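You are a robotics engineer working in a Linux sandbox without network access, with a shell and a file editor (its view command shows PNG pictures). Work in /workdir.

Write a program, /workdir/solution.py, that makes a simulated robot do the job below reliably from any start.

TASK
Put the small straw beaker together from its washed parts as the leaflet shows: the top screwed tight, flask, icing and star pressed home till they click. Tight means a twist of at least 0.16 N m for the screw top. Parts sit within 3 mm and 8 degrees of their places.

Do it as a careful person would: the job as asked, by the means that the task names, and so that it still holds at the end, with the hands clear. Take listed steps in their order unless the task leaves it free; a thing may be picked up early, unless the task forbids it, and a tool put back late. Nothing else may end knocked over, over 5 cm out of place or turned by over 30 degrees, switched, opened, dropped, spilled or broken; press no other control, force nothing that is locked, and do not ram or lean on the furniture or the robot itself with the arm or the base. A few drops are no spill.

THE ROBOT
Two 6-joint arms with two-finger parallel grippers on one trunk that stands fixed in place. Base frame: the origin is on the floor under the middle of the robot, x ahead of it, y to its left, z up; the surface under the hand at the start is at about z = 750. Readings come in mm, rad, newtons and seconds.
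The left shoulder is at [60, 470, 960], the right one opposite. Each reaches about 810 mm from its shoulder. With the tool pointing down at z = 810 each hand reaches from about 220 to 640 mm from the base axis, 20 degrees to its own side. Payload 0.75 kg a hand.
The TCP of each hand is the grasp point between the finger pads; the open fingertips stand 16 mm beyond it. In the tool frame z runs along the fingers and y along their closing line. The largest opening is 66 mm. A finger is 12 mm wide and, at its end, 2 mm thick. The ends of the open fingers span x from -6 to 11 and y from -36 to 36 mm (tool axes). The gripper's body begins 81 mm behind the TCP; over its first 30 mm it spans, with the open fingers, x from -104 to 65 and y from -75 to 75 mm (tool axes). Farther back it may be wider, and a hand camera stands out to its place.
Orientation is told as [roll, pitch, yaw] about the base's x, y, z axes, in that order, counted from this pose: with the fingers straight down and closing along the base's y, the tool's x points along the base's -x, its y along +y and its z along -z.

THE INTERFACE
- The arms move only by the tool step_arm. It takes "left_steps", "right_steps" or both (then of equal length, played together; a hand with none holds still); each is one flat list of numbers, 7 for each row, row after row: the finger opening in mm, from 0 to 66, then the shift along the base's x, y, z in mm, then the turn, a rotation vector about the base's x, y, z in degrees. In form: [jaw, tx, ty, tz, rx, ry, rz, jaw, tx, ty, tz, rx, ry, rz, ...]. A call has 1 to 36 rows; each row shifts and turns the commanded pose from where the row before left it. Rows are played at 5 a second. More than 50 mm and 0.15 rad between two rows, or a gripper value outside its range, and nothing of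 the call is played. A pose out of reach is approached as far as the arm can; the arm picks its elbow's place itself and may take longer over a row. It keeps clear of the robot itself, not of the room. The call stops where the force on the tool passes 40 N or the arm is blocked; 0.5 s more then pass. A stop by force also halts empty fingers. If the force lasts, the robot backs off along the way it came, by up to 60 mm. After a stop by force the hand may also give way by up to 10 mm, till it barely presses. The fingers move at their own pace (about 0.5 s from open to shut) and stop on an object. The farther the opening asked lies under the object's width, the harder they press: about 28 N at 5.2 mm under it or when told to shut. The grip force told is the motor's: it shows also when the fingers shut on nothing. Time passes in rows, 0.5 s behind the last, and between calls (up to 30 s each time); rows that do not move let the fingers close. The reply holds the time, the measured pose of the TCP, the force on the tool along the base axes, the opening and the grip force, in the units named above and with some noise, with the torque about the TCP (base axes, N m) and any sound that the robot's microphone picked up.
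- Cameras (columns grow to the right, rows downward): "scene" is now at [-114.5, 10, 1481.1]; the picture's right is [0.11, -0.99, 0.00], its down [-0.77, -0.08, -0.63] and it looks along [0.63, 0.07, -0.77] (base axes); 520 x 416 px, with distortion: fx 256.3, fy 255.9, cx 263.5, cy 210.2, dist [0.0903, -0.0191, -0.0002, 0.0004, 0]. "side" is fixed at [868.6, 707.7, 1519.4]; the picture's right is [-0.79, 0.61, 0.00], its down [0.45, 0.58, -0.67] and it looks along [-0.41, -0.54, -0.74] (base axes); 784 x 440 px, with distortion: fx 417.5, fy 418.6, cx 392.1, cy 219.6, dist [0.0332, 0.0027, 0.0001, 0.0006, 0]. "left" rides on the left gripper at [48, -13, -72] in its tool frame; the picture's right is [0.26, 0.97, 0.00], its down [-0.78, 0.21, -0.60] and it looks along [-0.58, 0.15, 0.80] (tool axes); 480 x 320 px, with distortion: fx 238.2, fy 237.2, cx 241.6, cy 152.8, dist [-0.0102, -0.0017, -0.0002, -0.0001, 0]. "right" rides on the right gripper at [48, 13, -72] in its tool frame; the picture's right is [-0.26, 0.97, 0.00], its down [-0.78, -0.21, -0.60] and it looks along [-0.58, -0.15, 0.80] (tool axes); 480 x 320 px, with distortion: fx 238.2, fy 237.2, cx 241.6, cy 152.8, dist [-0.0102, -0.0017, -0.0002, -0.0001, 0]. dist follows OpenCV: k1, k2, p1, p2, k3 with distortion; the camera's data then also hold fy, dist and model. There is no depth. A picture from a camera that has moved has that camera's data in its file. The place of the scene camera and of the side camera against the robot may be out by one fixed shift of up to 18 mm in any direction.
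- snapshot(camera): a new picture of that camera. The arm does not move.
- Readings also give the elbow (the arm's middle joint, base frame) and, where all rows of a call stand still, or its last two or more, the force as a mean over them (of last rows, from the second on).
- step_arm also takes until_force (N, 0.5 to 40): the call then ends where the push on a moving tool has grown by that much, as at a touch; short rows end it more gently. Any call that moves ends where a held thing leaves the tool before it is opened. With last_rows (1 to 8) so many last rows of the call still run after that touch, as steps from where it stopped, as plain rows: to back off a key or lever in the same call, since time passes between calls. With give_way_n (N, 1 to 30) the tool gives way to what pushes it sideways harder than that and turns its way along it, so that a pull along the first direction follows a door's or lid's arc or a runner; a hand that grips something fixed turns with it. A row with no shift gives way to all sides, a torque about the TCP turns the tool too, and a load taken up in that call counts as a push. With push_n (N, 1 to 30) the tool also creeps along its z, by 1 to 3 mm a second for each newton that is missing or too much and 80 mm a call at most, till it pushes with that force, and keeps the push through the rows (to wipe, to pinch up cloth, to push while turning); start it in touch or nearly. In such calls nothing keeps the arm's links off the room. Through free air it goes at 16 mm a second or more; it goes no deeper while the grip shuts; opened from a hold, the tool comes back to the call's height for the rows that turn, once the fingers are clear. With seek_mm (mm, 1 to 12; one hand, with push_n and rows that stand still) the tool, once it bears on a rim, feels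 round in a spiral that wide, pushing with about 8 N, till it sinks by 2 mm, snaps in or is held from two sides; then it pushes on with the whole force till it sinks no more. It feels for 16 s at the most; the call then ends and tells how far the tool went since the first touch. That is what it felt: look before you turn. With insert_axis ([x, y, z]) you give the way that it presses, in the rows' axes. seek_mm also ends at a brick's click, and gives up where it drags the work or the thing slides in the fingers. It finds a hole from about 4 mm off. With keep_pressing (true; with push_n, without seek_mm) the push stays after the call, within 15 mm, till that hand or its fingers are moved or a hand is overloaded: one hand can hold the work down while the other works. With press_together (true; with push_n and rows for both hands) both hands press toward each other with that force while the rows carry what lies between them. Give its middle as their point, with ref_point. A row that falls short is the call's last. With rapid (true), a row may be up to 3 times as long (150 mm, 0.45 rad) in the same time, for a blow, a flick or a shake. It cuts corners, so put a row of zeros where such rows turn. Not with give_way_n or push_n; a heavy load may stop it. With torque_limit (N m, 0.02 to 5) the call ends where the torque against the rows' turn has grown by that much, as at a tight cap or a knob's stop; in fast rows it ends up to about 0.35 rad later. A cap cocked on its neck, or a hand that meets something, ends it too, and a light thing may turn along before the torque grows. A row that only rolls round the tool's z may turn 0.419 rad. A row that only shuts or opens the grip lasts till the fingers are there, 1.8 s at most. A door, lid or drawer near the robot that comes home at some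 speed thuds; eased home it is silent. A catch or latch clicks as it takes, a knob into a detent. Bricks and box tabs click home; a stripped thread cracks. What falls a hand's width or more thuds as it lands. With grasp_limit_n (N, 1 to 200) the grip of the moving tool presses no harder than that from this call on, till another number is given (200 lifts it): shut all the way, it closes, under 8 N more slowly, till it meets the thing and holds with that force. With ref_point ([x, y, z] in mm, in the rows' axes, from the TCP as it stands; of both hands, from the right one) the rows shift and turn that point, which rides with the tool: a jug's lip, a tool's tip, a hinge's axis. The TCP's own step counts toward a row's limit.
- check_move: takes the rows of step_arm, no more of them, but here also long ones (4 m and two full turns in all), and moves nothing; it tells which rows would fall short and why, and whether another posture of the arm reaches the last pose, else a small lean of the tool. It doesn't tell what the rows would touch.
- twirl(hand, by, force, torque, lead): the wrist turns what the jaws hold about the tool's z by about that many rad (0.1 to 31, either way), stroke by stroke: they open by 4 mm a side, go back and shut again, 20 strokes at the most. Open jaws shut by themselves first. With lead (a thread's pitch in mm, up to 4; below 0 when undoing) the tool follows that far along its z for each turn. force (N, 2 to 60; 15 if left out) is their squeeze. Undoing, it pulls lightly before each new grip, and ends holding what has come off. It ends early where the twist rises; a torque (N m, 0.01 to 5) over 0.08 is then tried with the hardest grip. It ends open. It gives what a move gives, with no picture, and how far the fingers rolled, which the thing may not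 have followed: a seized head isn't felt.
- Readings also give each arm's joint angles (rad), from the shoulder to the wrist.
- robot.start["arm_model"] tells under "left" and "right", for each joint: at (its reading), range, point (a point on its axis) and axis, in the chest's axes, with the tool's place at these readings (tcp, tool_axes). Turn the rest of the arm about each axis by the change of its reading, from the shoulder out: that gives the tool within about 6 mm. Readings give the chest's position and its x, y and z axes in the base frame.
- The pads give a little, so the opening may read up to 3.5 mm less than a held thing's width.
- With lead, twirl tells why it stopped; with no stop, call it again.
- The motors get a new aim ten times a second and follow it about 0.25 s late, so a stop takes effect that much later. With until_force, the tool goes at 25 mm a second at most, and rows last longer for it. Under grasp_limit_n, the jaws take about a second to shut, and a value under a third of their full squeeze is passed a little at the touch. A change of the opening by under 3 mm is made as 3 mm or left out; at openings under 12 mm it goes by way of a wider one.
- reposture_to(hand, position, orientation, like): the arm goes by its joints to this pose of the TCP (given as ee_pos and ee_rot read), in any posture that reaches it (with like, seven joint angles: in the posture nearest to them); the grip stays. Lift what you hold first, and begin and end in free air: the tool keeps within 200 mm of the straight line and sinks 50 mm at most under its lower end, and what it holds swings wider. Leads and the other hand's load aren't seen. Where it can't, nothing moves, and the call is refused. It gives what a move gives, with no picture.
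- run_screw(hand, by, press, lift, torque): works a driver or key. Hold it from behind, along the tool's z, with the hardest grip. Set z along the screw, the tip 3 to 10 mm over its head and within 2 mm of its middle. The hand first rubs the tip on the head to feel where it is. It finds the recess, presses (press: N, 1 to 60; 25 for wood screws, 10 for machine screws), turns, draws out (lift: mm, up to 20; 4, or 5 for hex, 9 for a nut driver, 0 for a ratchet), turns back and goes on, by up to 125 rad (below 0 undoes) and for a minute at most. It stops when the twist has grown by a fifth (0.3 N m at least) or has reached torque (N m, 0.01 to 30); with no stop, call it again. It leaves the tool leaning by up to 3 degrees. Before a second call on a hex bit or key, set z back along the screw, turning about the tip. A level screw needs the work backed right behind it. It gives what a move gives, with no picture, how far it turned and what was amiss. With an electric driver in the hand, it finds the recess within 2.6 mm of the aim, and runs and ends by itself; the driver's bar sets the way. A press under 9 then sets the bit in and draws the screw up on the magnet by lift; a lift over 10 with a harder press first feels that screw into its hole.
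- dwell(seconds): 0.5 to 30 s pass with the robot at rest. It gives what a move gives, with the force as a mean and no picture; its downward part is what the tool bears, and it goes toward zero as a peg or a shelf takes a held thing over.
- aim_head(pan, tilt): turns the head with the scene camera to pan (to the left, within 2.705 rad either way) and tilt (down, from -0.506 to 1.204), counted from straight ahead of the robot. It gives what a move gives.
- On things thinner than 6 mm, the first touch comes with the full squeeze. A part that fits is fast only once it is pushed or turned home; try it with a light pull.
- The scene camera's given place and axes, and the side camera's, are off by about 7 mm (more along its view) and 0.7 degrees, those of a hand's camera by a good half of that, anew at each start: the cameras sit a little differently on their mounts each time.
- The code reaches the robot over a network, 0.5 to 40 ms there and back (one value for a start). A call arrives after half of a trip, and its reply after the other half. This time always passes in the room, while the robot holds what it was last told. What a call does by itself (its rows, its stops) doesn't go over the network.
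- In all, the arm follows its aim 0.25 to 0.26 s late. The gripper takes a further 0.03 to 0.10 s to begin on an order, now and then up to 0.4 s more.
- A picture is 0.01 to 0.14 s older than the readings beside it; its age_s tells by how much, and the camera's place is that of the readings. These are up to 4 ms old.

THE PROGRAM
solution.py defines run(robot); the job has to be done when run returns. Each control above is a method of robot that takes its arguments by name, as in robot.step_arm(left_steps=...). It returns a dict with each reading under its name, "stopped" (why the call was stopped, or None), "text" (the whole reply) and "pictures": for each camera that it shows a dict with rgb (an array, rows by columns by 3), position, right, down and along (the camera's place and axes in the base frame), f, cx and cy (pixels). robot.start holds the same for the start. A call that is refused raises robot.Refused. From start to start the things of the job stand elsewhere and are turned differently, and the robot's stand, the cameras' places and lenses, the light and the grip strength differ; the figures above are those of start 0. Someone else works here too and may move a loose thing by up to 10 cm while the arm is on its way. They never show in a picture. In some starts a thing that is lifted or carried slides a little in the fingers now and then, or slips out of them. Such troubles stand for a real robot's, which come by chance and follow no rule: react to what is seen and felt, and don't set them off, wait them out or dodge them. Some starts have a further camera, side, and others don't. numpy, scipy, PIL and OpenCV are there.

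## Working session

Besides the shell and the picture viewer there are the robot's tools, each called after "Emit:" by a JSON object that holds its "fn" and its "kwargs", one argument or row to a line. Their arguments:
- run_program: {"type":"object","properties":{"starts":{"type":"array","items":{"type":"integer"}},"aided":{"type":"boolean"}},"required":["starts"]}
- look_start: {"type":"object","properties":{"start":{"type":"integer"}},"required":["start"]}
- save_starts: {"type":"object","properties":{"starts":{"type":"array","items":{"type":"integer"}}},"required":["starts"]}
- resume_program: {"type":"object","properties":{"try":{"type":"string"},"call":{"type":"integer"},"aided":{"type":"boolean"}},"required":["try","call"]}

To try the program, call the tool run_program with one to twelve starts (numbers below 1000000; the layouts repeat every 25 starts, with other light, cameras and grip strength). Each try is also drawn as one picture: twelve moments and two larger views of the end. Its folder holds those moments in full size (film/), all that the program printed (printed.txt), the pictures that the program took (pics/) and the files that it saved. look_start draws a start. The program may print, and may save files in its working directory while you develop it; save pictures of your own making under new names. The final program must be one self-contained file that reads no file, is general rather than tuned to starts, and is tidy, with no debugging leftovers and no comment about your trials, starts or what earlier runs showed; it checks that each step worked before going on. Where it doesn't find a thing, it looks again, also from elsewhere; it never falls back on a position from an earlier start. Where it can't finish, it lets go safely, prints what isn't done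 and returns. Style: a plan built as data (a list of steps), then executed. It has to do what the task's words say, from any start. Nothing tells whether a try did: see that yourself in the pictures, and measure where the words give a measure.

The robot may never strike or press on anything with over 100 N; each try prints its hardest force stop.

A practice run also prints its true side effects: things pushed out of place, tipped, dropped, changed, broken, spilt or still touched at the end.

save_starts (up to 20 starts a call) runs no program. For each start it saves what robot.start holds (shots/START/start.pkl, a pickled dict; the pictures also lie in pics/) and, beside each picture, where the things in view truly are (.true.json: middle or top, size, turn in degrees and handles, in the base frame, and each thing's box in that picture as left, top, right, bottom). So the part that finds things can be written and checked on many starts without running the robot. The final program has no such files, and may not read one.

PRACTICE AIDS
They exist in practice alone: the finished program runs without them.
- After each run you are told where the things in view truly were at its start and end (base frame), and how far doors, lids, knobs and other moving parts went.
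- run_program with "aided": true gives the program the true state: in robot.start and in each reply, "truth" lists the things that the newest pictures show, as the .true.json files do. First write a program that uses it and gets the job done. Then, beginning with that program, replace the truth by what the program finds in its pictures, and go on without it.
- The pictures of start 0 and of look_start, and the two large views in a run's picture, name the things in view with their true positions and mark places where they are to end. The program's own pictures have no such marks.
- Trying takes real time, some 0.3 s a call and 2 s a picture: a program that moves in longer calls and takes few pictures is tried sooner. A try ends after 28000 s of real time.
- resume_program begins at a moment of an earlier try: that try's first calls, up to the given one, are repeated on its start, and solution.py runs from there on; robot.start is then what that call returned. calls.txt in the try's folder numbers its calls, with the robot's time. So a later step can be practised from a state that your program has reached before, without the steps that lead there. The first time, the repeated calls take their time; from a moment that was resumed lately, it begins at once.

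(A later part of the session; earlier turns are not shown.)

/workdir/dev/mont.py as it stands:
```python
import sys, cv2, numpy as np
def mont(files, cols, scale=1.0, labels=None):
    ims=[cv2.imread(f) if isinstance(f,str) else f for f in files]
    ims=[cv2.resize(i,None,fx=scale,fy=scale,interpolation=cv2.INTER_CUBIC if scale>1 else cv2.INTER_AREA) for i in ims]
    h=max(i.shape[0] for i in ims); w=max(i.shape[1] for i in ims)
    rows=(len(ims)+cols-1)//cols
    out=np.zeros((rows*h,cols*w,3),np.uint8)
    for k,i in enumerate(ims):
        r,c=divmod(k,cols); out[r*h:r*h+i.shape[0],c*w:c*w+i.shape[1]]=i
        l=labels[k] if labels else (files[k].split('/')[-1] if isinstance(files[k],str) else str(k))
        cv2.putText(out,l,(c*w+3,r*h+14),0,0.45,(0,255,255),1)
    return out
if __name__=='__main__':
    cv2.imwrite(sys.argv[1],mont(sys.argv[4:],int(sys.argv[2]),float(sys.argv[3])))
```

```bash
cd /workdir; awk '$1>=1200 && $1<=1230' runs/046_start209/notes.txt | grep -v glide | cut -c1-220 | head -50; ls runs/046_start209/*star*.jpg | head -20
```

```text
1207   m114 0.50 star at [287.6 -29.5 927. ] tilt 1.6 d [ 1.9  4.1 -0.1] [-1.   0.4 -0.4] sq 0.00 true-est [-3.  -2.2 -2.8] tilt 0
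1207   m114 0.65 boot at [286.8 -30.  750.4] tilt 0.4 d [ -3.9 -11.    0.4] [ 0.4 -0.2  0. ] sq 0.00 true-est [-1.7 -0.9 -1.1] tilt 0
1207   m114 0.66 icing at [286.2 -31.2 905.9] tilt 0.4 d [-0.1 -0.1 -0. ] [-0.  -0.   0.2] sq 0.00 true-est [-1.2  0.2  0.4] tilt 0
1207   parts flask 0.40 [-0.1  0.  -0. ] band 0.32 [0.3 0.2 0. ] collar 0.60 [ 0.5 -0.1  0.2] sieve 0.00 [0. 0. 0.] seal 0.00 [0. 0. 0.] top 0.41 [-0.3 -0.4  0. ] straw 0.00 [0. 0. 0.] loop 0.84 [-0.2  0.1 -0.2] icing 0.
1207 misfit star [2.1 2.2 2.  1.3] support 0.50
1218   m116 0.12 star at [288.2 -25.9 924.9] tilt 1.7 d [2.4 3.3 0.5] [-1.3  1.  -0.4] sq 0.00 true-est [-3.7 -5.8 -0.6] tilt 0
1218   m116 0.47 boot at [287.6 -27.7 749.9] tilt 0.5 d [-3.1 -8.6 -0.1] [ 0.3 -0.4  0. ] sq 0.00 true-est [-2.5 -3.2 -0.5] tilt 0
1218   m116 0.57 icing at [286.5 -28.6 905.4] tilt 0.5 d [ 0.  -0.2  0. ] [ 0.  -0.   0.7] sq 0.00 true-est [-1.4 -2.4  0.9] tilt 0
1218   parts flask 0.56 [-0.1 -0.2  0. ] band 0.33 [-0.3 -0.  -0. ] collar 0.59 [0.8 0.1 0. ] sieve 0.00 [0. 0. 0.] seal 0.00 [0. 0. 0.] top 0.41 [-0.2 -0.6 -0.1] straw 0.00 [0. 0. 0.] loop 0.73 [-0.4  0.4  0.1] icing 0.
1218   m116 0.09 star at [289.8 -23.7 936.4] tilt 0.2 d [3.1 5.4 4.1] [-0.2  0.1 -0.7] sq -0.00 true-est [ -4.8  -7.5 -12.1] tilt 0
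1218   m116 0.27 boot at [288.  -28.2 749.8] tilt 0.5 d [-2.8 -9.1 -0.2] [ 0.2 -0.4  0. ] sq -0.00 true-est [-2.8 -2.8 -0.4] tilt 0
1218   m116 0.62 icing at [286.9 -29.1 905.2] tilt 0.5 d [-0.  -0.3 -0.1] [ 0.  -0.   0.4] sq -0.00 true-est [-1.8 -1.8  1. ] tilt 0
1218   parts flask 0.50 [-0.2  0.1  0. ] band 0.31 [-0.2 -0.  -0. ] collar 0.60 [0.8 0.1 0.1] sieve 0.00 [0. 0. 0.] seal 0.00 [0. 0. 0.] top 0.49 [-0.2 -0.6 -0.1] straw 0.00 [0. 0. 0.] loop 0.75 [-0.4  0.3  0.1] icing 0.
1218   m116 0.15 star at [290.1 -25.5 940.4] tilt 1.4 d [2.9 4.7 0.2] [-0.2 -1.3 -2.5] sq -0.00 true-est [ -4.5  -5.7 -16.1] tilt 0
1218   m116 0.73 boot at [287.8 -29.5 749.7] tilt 0.4 d [ -2.9 -10.4  -0.3] [ 0.2 -0.4  0. ] sq 0.00 true-est [-2.7 -1.4 -0.4] tilt 0
1218   m116 0.90 icing at [286.7 -30.4 905.1] tilt 0.5 d [-0.1 -0.4 -0.1] [ 0.  -0.   0.9] sq 0.00 true-est [-1.6 -0.6  1.1] tilt 0
1218   parts flask 0.38 [-0.1  0.3 -0. ] band 0.45 [-0.2  0.3  0. ] collar 0.88 [ 0.9 -0.1  0.2] sieve 0.00 [0. 0. 0.] seal 0.00 [0. 0. 0.] top 0.66 [-0.4 -0.5 -0.2] straw 0.00 [ 0.  0. -0.] loop 0.91 [-0.3  0.3  0.1] ic
1218   m116 0.06 star at [289.4 -24.2 949.8] tilt 1.2 d [2.6 5.2 1.6] [ 1.3 -0.5 -1.1] sq 0.00 true-est [ -4.1  -6.2 -25.6] tilt 0
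1218   m116 0.69 boot at [287.7 -30.  749.7] tilt 0.4 d [ -3.  -10.9  -0.3] [ 0.1 -0.4  0. ] sq 0.00 true-est [-2.6 -1.  -0.4] tilt 0
1218   m116 0.88 icing at [286.6 -30.4 905.1] tilt 0.4 d [-0.1 -0.2 -0.1] [ 0.  -0.   1.5] sq 0.00 true-est [-1.5 -0.6  1.1] tilt 0
1218   parts flask 0.60 [ 0.1 -0.1 -0. ] band 0.75 [-0.1 -0.2  0. ] collar 0.93 [0.9 0.  0.2] sieve 0.00 [0. 0. 0.] seal 0.00 [0. 0. 0.] top 0.76 [-0.5 -0.3 -0.3] straw 0.00 [0.1 0.  0. ] loop 0.92 [-0.4  0.3  0. ] icing
1218 misfit star [16.2  5.9  1.1  4.1] closer look 0.15 0.82
1218 SETBACK star: the star is not seen on the beaker
1218 == setback981 call 981 cpu 195 real 2370
runs/046_start209/m105_0_star.jpg
runs/046_start209/m106_0_star.jpg
runs/046_start209/m107_0_star.jpg
runs/046_start209/m108_0_star.jpg
runs/046_start209/m109_0_star.jpg
runs/046_start209/m112_0_star.jpg
runs/046_start209/m112_1_star.jpg
runs/046_start209/m112_2_star.jpg
runs/046_start209/m114_0_star.jpg
runs/046_start209/m114_1_star.jpg
runs/046_start209/m116_0_star.jpg
runs/046_start209/m116_1_star.jpg
runs/046_start209/m118_0_star.jpg
runs/046_start209/m118_1_star.jpg
runs/046_start209/m144_0_star.jpg
runs/046_start209/m144_1_star.jpg
runs/046_start209/m170_0_star.jpg
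runs/046_start209/m170_1_star.jpg
runs/046_start209/m196_0_star.jpg
runs/046_start209/m196_1_star.jpg
```

```bash
cd /workdir; awk '$1>=391 && $1<=520' runs/046_start210/notes.txt | grep -v glide | cut -c1-220 | head -70; ls runs/046_start210/*collar*.jpg | head -20
```

```text
391   m044 0.92 band at [301.5   8.1 785.9] tilt 0.3 d [0.5 1.1 0. ] [ 0.4  0.  -3.5] sq 0.00 true-est [-0.4 -1.  -0.7] tilt 0
391   m044 0.94 boot at [300.8   7.2 750.5] tilt 0.1 d [-0.  -1.3  0.5] [-0.  -0.1 -0. ] sq 0.00 true-est [ 0.2 -1.2 -1.1] tilt 0
391   m044 0.71 flask at [301.    7.3 755.1] tilt 0.2 d [ 0.1  0.2 -0.4] [-0.  -0.1  0.7] sq 0.00 true-est [ 0.2 -1.4  0.4] tilt 0
391   parts flask 0.71 [ 0.1  0.2 -0.4]
391 misfit band [0.4 0.9 0.3 0. ] closer look 0.92 0.82
391 == collar call 274 cpu 148 real 569
391 pick collar right cost 9.0 direct False lean -50 open 32.4 tool z [ 0.45  0.62 -0.64] q [ 7. 64. 51. 56. 43. 91.]
430   m045 0.88 collar at [ 693.5 -214.9  808.9] tilt 0.5 d [-0.8 -1.   0.3] [ 0.5 -0.2 -0.3] sq -0.00 true-est [-3.6 -3.4 -0.6] tilt 0
440  shut 8.8 force 22.5 at (np.float64(-0.1502816701165442), array([-0.85334346,  0.24565028, -0.23380919]))
444   m046 0.82 collar at [ 692.8 -214.3  841.3] tilt 3.3 d [ 0. -0.  0.] [0. 0. 0.] sq -0.00 true-est [-4.  -4.7 -1.1] tilt 3
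455   m047 0.31 collar at [ 340.8 -286.9  845.6] tilt 12.6 d [0.4 1.1 0.3] [-1.5  0.1  0.2] sq 0.00 true-est [-5.6 -0.8 11.1] tilt 5
460    met at 7.3 push 8.5 free 0.9
466 pick collar right cost 1.3 direct True lean 10 open 66.0 tool z [ 0.17  0.01 -0.98] q [ 38.  10. 127. -12.  37.  41.]
471   m048 0.10 collar at [ 340.9 -281.3  813.9] tilt 0.3 d [ 0.4 -1.3  0.1] [-0.3  0.  -0.6] sq 0.00 true-est [ -4.9 -17.8 -22.6] tilt 67
471     guess collar share 0.51 support 0.63 at [ 338. -297.  766.] axis [-0.18  0.91  0.38]
471     guess collar share 0.45 support 0.11 at [ 318. -281.  781.] axis [ 0.  0. -1.]
471 pick collar right cost 5.7 direct True lean 30 open 66.0 tool z [ 0.37 -0.57 -0.73] q [ 59.  34. 113. -44.  66.   4.]
476   m049 0.51 collar at [ 333.3 -274.8  775.7] tilt 67.6 d [-0.1 -1.7 -0.4] [-0.2  0.3  0.3] sq 0.00 true-est [-2.2 -0.4 -0.7] tilt 67
476     guess collar share 0.38 support 0.14 at [ 359. -317.  766.] axis [ 0.92 -0.07  0.37]
476     guess collar share 0.36 support 0.15 at [ 320. -305.  781.] axis [-0.  0.  1.]
476     guess collar share 0.29 support 0.14 at [ 386. -290.  781.] axis [ 0. -0. -1.]
486     guess collar share 0.65 support 0.77 at [ 337. -297.  766.] axis [-0.19  0.91  0.38]
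486 pick collar right cost 5.7 direct True lean 30 open 66.0 tool z [ 0.37 -0.57 -0.73] q [ 59.  34. 113. -44.  66.   4.]
491   m052 0.51 collar at [ 333.7 -274.9  775.6] tilt 67.5 d [ 1.2 -1.3 -0.3] [0.1 0.3 0.1] sq 0.00 true-est [-2.6 -0.4 -0.5] tilt 67
491     guess collar share 0.37 support 0.13 at [ 359. -317.  766.] axis [ 0.92 -0.07  0.37]
491     guess collar share 0.37 support 0.15 at [ 321. -305.  781.] axis [0. 0. 1.]
491     guess collar share 0.29 support 0.16 at [ 387. -290.  781.] axis [-0.  0. -1.]
500     guess collar share 0.61 support 0.74 at [ 337. -297.  766.] axis [-0.18  0.91  0.38]
500 pick collar right cost 5.7 direct True lean 30 open 66.0 tool z [ 0.37 -0.57 -0.73] q [ 59.  34. 113. -44.  66.   4.]
505   m055 0.48 collar at [ 333.5 -274.8  775.7] tilt 67.6 d [ 1.1 -1.2 -0.4] [0.1 0.5 0.3] sq 0.00 true-est [-2.4 -0.4 -0.6] tilt 67
505     guess collar share 0.37 support 0.14 at [ 360. -317.  766.] axis [ 0.93 -0.05  0.37]
505     guess collar share 0.36 support 0.12 at [ 319. -305.  781.] axis [-0.  0.  1.]
505     guess collar share 0.29 support 0.15 at [ 386. -289.  781.] axis [ 0. -0. -1.]
515     guess collar share 0.65 support 0.73 at [ 338. -298.  766.] axis [-0.18  0.91  0.38]
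515 SETBACK collar: the collar is not found where it was seen
515 == setback332 call 332 cpu 203 real 718
518 pick collar right cost 5.7 direct True lean 30 open 66.0 tool z [ 0.37 -0.57 -0.73] q [ 59.  34. 113. -44.  66.   4.]
runs/046_start210/m045_0_collar.jpg
runs/046_start210/m046_0_collar.jpg
runs/046_start210/m047_0_collar.jpg
runs/046_start210/m048_0_collar.jpg
runs/046_start210/m049_0_collar.jpg
runs/046_start210/m052_0_collar.jpg
runs/046_start210/m055_0_collar.jpg
runs/046_start210/m058_0_collar.jpg
runs/046_start210/m061_0_collar.jpg
runs/046_start210/m064_0_collar.jpg
runs/046_start210/m067_0_collar.jpg
runs/046_start210/m070_0_collar.jpg
runs/046_start210/m073_0_collar.jpg
runs/046_start210/m076_0_collar.jpg
runs/046_start210/m079_0_collar.jpg
runs/046_start210/m082_0_collar.jpg
runs/046_start210/m085_0_collar.jpg
runs/046_start210/m088_0_collar.jpg
runs/046_start210/m091_0_collar.jpg
runs/046_start210/m094_0_collar.jpg
```

```bash
cd /workdir; python dev/mont.py view/a.png 3 0.62 runs/046_start209/m112_{0,1}* runs/046_start209/m114_* runs/046_start209/m116_* runs/046_start210/m047_0* runs/046_start210/m048_0* runs/046_start210/m049_0*; awk '$1>=1150 && $1<=1207' runs/046_start209/notes.txt | cut -c1-150 | tail -48
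```

```text
1169    glide ahead 0.1 off [-0.8 -0.3  0. ] twist 0.0 push 0.9
1177   m112 0.91 star at [291.2 -18.  961. ] tilt 0.5 d [ 0.8 -0.4 -1.6] [-0.9  0.5 -0.1] sq 0.00 true-est [-0.4  0.9  0.3] tilt 1
1177   m112 0.95 boot at [290.6 -19.1 751. ] tilt 0.5 d [-0.1  0.7  1. ] [ 0.3 -0.4 -0. ] sq -0.00 true-est [-1.5 -0.8 -1.6] tilt 0
1177   m112 0.92 icing at [289.7 -20.1 906.5] tilt 0.5 d [ 0.1 -0.   0. ] [ 0.  -0.  -0.1] sq -0.00 true-est [-0.6  0.1 -0.2] tilt 0
1177   parts flask 0.64 [-0.1  0.1  0. ] band 0.66 [-0.1 -0.2  0. ] collar 0.87 [ 1.  -0.   0.6] sieve 0.00 [0. 0. 0.] seal 0.00 [0. 0. 0.] top 0.65 [
1177    glide ahead 12.6 off [-1.8 -2.3  0. ] twist 0.8 push 0.5
1180    glide ahead 5.7 off [-2.6 -1.9  0. ] twist 0.0 push 0.4
1181    glide ahead 5.4 off [ 0.5 -0.6  0. ] twist 0.0 push 0.7
1182    glide ahead 3.4 off [-0.1  0.7  0. ] twist 0.0 push 0.6
1183    glide ahead 2.3 off [0.2 1.2 0. ] twist 0.0 push 0.9
1183    glide ahead 1.7 off [1.4 0.4 0. ] twist 0.0 push 0.1
1184    glide ahead 1.9 off [1.9 0.3 0. ] twist 0.0 push 0.9
1185    glide ahead 1.0 off [1.3 1.1 0. ] twist 0.0 push -0.6
1186    glide ahead 0.8 off [-0.8  0.5  0. ] twist 0.0 push -0.4
1186    glide ahead 0.4 off [-0.2 -0.3  0. ] twist 0.0 push -0.3
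1186    glide ahead 7.4 off [-0.2 -0.3  0. ] twist 0.0 push -0.3
1187    glide ahead 5.8 off [-0.4 -0.6  0. ] twist 0.0 push 1.1
1188    glide ahead 4.2 off [-0.4 -0.4  0. ] twist 0.0 push 0.5
1188    glide ahead 0.9 off [-0.3 -0.4  0. ] twist 0.0 push 0.8
1189    glide ahead 0.6 off [-0.4 -0.   0. ] twist 0.0 push 0.8
1189  star attempt 0: 16.6 of 20.0 left; [-0.4 -0.   0. ]
1189    glide ahead 17.6 off [-0.4 -0.   0. ] twist 0.0 push 0.8
1190    glide ahead 14.8 off [-0.9  0.4  0. ] twist 0.0 push 1.6
1190    glide ahead 11.8 off [-0.5 -0.1  0. ] twist 0.0 push 1.2
1191    glide ahead 7.9 off [-0.9  0.   0. ] twist 0.0 push 0.6
1192    glide ahead 4.6 off [-0.2 -1.   0. ] twist 0.0 push 0.8
1193    glide ahead 2.7 off [-0.1 -0.5  0. ] twist 0.0 push 1.3
1193    glide ahead 1.5 off [-0.3 -0.7  0. ] twist 0.0 push -0.4
1194    glide ahead 1.0 off [-0.5 -0.3  0. ] twist 0.0 push 1.7
1196    met at 1.2 push 3.2 free -0.4
1196  hop attempt 0: 1.2
1196    press 3 left -0.5 off [-0.1  1.   0. ] force [0.4 0.1 9.3]
1197    press 6 left -0.5 off [ 0.3 -0.3  0. ] force [ 0.9 -1.6 13.1]
1198    press 9 left -0.8 off [ 0.8 -2.   0. ] force [-0.6 -0.2 17.3]
1199   >> heard: snap
1199    press 12 left -2.6 off [ 0.6 -2.6  0. ] force [-0.1  0.1 20.2]
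1201    glide ahead 22.0 off [ 0. -0. -0.] twist 0.0 push 0.3
1202    glide ahead 17.2 off [-0.7 -2.4  4.5] twist 0.0 push 0.9
1203    glide ahead 10.1 off [-1.3 -0.8  2.4] twist 0.0 push 1.8
1203    glide ahead 4.6 off [ 0.9 -1.5  1.7] twist 0.0 push 1.8
1204    glide ahead 2.9 off [ 1.7 -1.6  1.2] twist 1.2 push 1.2
1205    glide ahead 1.6 off [ 0.2  0.3 -0.6] twist 0.0 push 1.8
1206    glide ahead 0.2 off [-0.3  0.5 -0.6] twist 0.0 push 1.0
1207   m114 0.50 star at [287.6 -29.5 927. ] tilt 1.6 d [ 1.9  4.1 -0.1] [-1.   0.4 -0.4] sq 0.00 true-est [-3.  -2.2 -2.8] tilt 0
1207   m114 0.65 boot at [286.8 -30.  750.4] tilt 0.4 d [ -3.9 -11.    0.4] [ 0.4 -0.2  0. ] sq 0.00 true-est [-1.7 -0.9 -1.1] tilt 0
1207   m114 0.66 icing at [286.2 -31.2 905.9] tilt 0.4 d [-0.1 -0.1 -0. ] [-0.  -0.   0.2] sq 0.00 true-est [-1.2  0.2  0.4] tilt 0
1207   parts flask 0.40 [-0.1  0.  -0. ] band 0.32 [0.3 0.2 0. ] collar 0.60 [ 0.5 -0.1  0.2] sieve 0.00 [0. 0. 0.] seal 0.00 [0. 0. 0.] top 0.41 [-0.
1207 misfit star [2.1 2.2 2.  1.3] support 0.50
```

View /workdir/view/a.png

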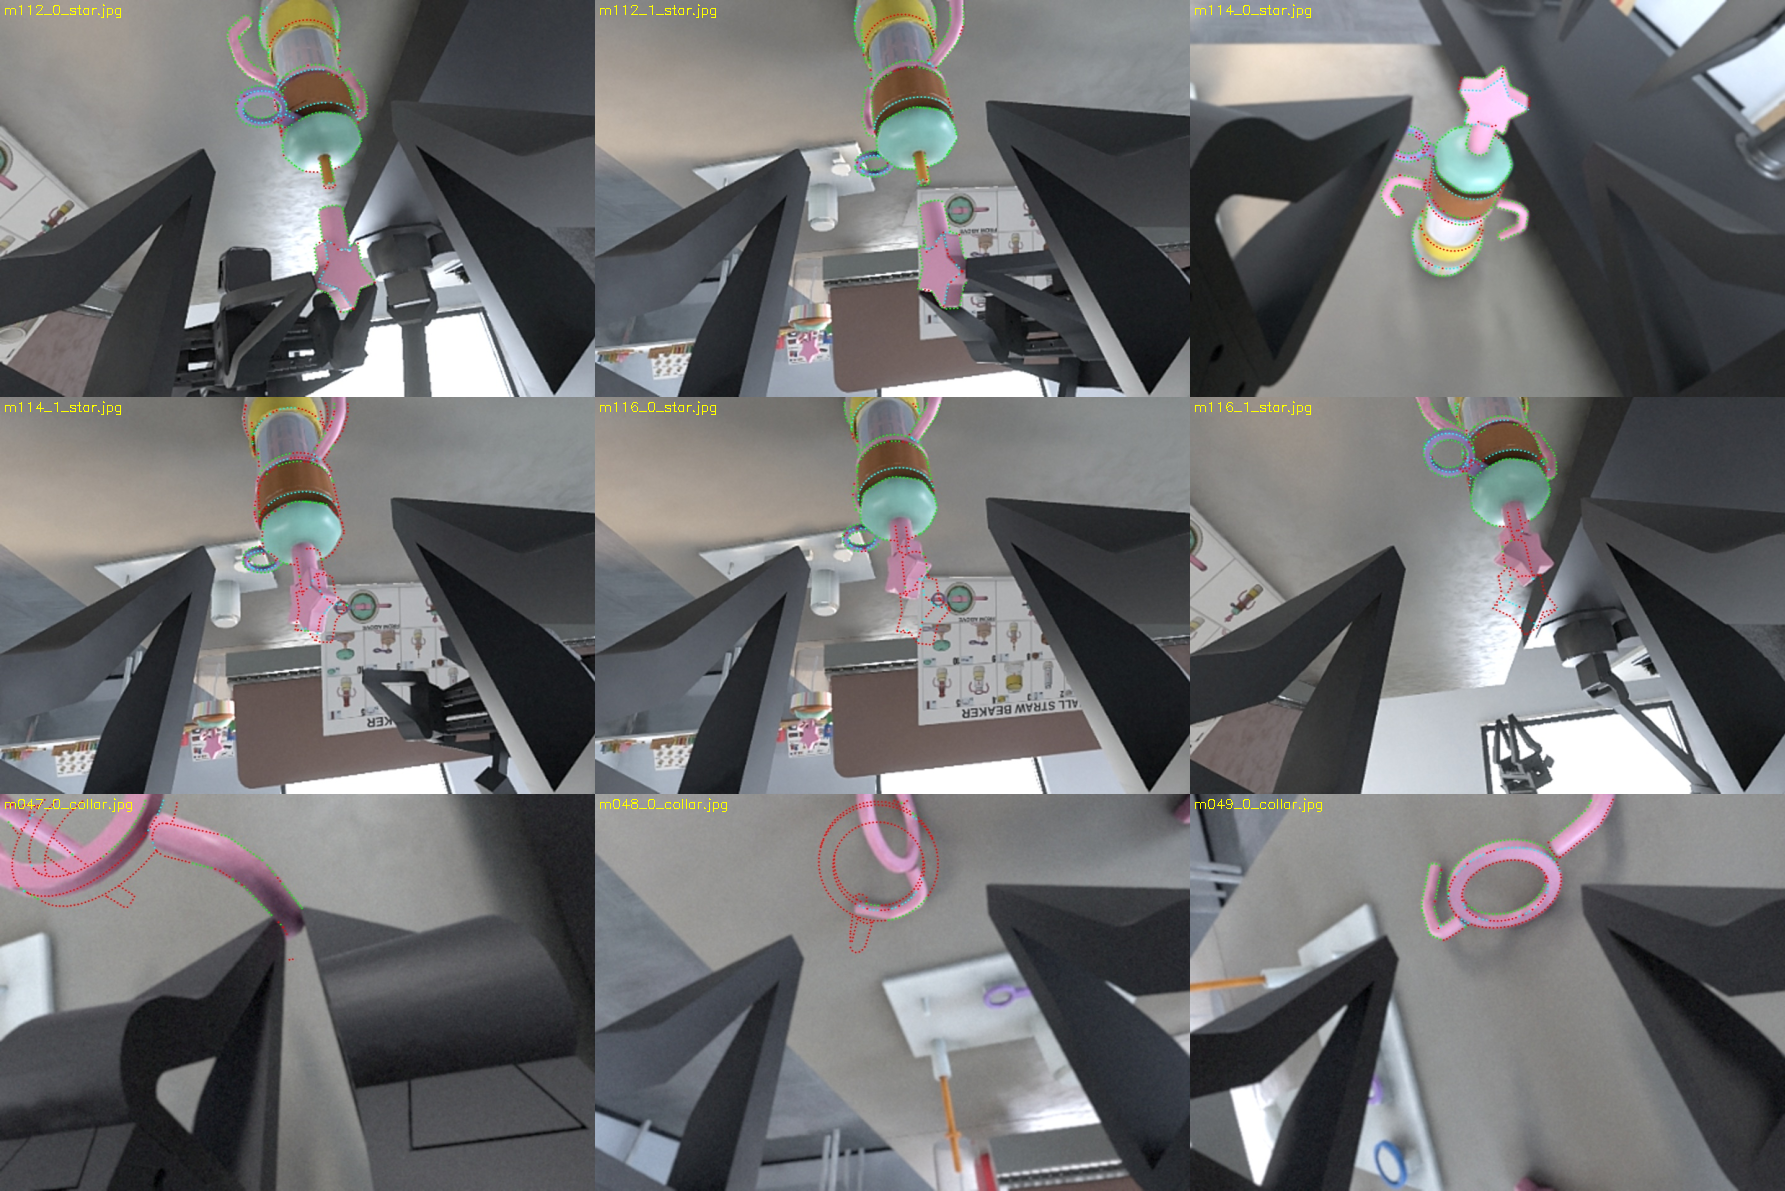

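```bash
cd /workdir; ls runs/046_start206/ | grep -E "m0(4[89]|5|6[0-4])" | tr '\n' ' '; awk '$1>=419 && $1<=545' runs/046_start206/notes.txt | grep -vE "glide" | cut -c1-200; python dev/mont.py view/a.png 3 0.62 $(ls runs/046_start206/*{pushed,pinch}*.jpg | sort | head -6) $(ls runs/046_start209/*hop*.jpg | head -3)
```

```text
m048_0_sieve.jpg m048_1_sieve.jpg m048_2_sieve.jpg m050_0_sieve.jpg m050_1_sieve.jpg m051_0_seal.jpg m052_0_seal.jpg m053_pinch.jpg m054_0_seal.jpg m055_pinch.jpg m056_0_seal.jpg m057_pinch.jpg m058_0_seal.jpg m059_pinch.jpg m060_0_seal.jpg m061_pushed.jpg m062_0_seal.jpg m063_pinch.jpg m064_0_seal.jpg 419   m050 0.84 sieve at [297.2  -5.4 793.2] tilt 0.3 d [0.5 0.1 0.9] [-0.4 -0.4  0.2] sq 0.00 true-est [-9.  -5.4  1.3] tilt 0
419   m050 0.80 boot at [297.5  -5.4 750.3] tilt 0.3 d [0.2 0.5 0.3] [ 0.3 -0.2 -0. ] sq 0.00 true-est [-9.5 -5.5 -0.9] tilt 0
419   m050 0.79 collar at [297.2  -6.  864.8] tilt 0.3 d [ 0.1 -0.1  0.1] [-0.   0.  -0.1] sq -0.00 true-est [-9.3 -5.1 -1.6] tilt 0
419   parts flask 0.77 [-0.  0.  0.] band 0.55 [-0.1  0.2 -0. ] collar 0.79 [ 0.1 -0.1  0.1]
419 misfit sieve [-0.8  0.3  0.   0. ] support 0.84
419 == seal call 354 cpu 59 real 537
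419 pick seal right cost 2.2 direct True lean 30 open 17.5 tool z [ 0.06  0.49 -0.87] q [ 39.  52.  64.  25.  49. -59.]
427   board moved from [ 563. -134.  791.] to [ 553. -136.  791.] true [550.0, -140.0, 791.0]
427   m051 0.42 seal at [518.1 -40.  772.5] tilt 1.0 d [ 9.   1.7 -0. ] [-0.3  0.4 -0.3] sq 0.00 true-est [-8.1 -5.  -0.9] tilt 0
427     guess seal share 0.50 support 0.38 at [528. -28. 760.] axis [ 0. -0.  1.]
427     guess seal share 0.50 support 0.51 at [528. -29. 764.] axis [0.15 0.01 0.99]
427     guess seal share 0.32 support 0.31 at [528. -19. 752.] axis [-0.  0.  1.]
427     guess seal share 0.32 support 0.23 at [528. -18. 752.] axis [-0.01  0.03  1.  ]
427     guess seal share 0.50 support 0.70 at [522. -38. 773.] axis [ 0.02 -0.02  1.  ]
433   m052 0.66 seal at [523.1 -37.7 770.8] tilt 1.7 d [0.7 0.1 0.5] [ 0.3 -0.3 -1.6] sq -0.00 true-est [-13.1  -7.2   0.8] tilt 0
440    met at 3.4 push 6.2 free 1.1
440  pinch attempt 3.4 3.4 out -1.5 w 8.0
440   truth sieve [288.0, -11.0, 845.0] 0° [794.0, 896.0]
445   m054 0.77 seal at [521.4 -40.  771.2] tilt 1.0 d [-1.7 -2.3  0.4] [-0.6 -0.6  1.4] sq -0.00 true-est [-12.4  -6.9   0.4] tilt 0
456    met at 2.6 push 2.8 free -0.9
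456  pinch attempt 2.6 2.5 out 0.1 w 7.8
456   truth sieve [288.0, -11.0, 845.0] 0° [794.0, 896.0]
467   m056 0.77 seal at [521.2 -40.  771.5] tilt 0.6 d [-0.2  0.1  0.3] [-0.4 -0.1  1.7] sq -0.00 true-est [-12.2  -7.    0.1] tilt 0
478    met at 2.2 push 6.1 free -0.3
478  pinch attempt 2.2 2.3 out 0.1 w 7.8
478   truth sieve [288.0, -11.0, 845.0] 0° [794.0, 896.0]
485   m058 0.81 seal at [521.3 -40.3 771.6] tilt 0.2 d [ 0.1 -0.4  0.1] [-0.4 -0.1  1.2] sq 0.00 true-est [-11.3  -6.7   0. ] tilt 0
503    met at 2.2 push 4.9 free 0.8
503  pinch attempt 2.2 2.1 out -1.1 w 7.8
503   truth sieve [288.0, -11.0, 845.0] 0° [794.0, 896.0]
508 SETBACK seal: the fingers missed
508 == setback472 call 472 cpu 62 real 625
515 pick seal right cost 2.8 direct True lean 30 open 27.5 tool z [ 0.48  0.16 -0.86] q [ 50.  53.  62. -26.  44.  46.]
523   board moved from [ 553. -136.  791.] to [ 563. -135.  791.] true [550.0, -140.0, 791.0]
523   m060 0.95 seal at [520.7 -41.2 772. ] tilt 0.4 d [-11.6  -1.9   0.1] [-0.5 -0.2 -1.9] sq -0.00 true-est [-10.7  -5.9  -0.4] tilt 0
534   truth sieve [288.0, -11.0, 845.0] 0° [794.0, 896.0]
544   m062 0.95 seal at [520.5 -38.8 772.1] tilt 0.7 d [-0.2  2.3  0.1] [ 0.7 -0.   0.7] sq -0.00 true-est [-11.5  -5.1  -0.5] tilt 0
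```

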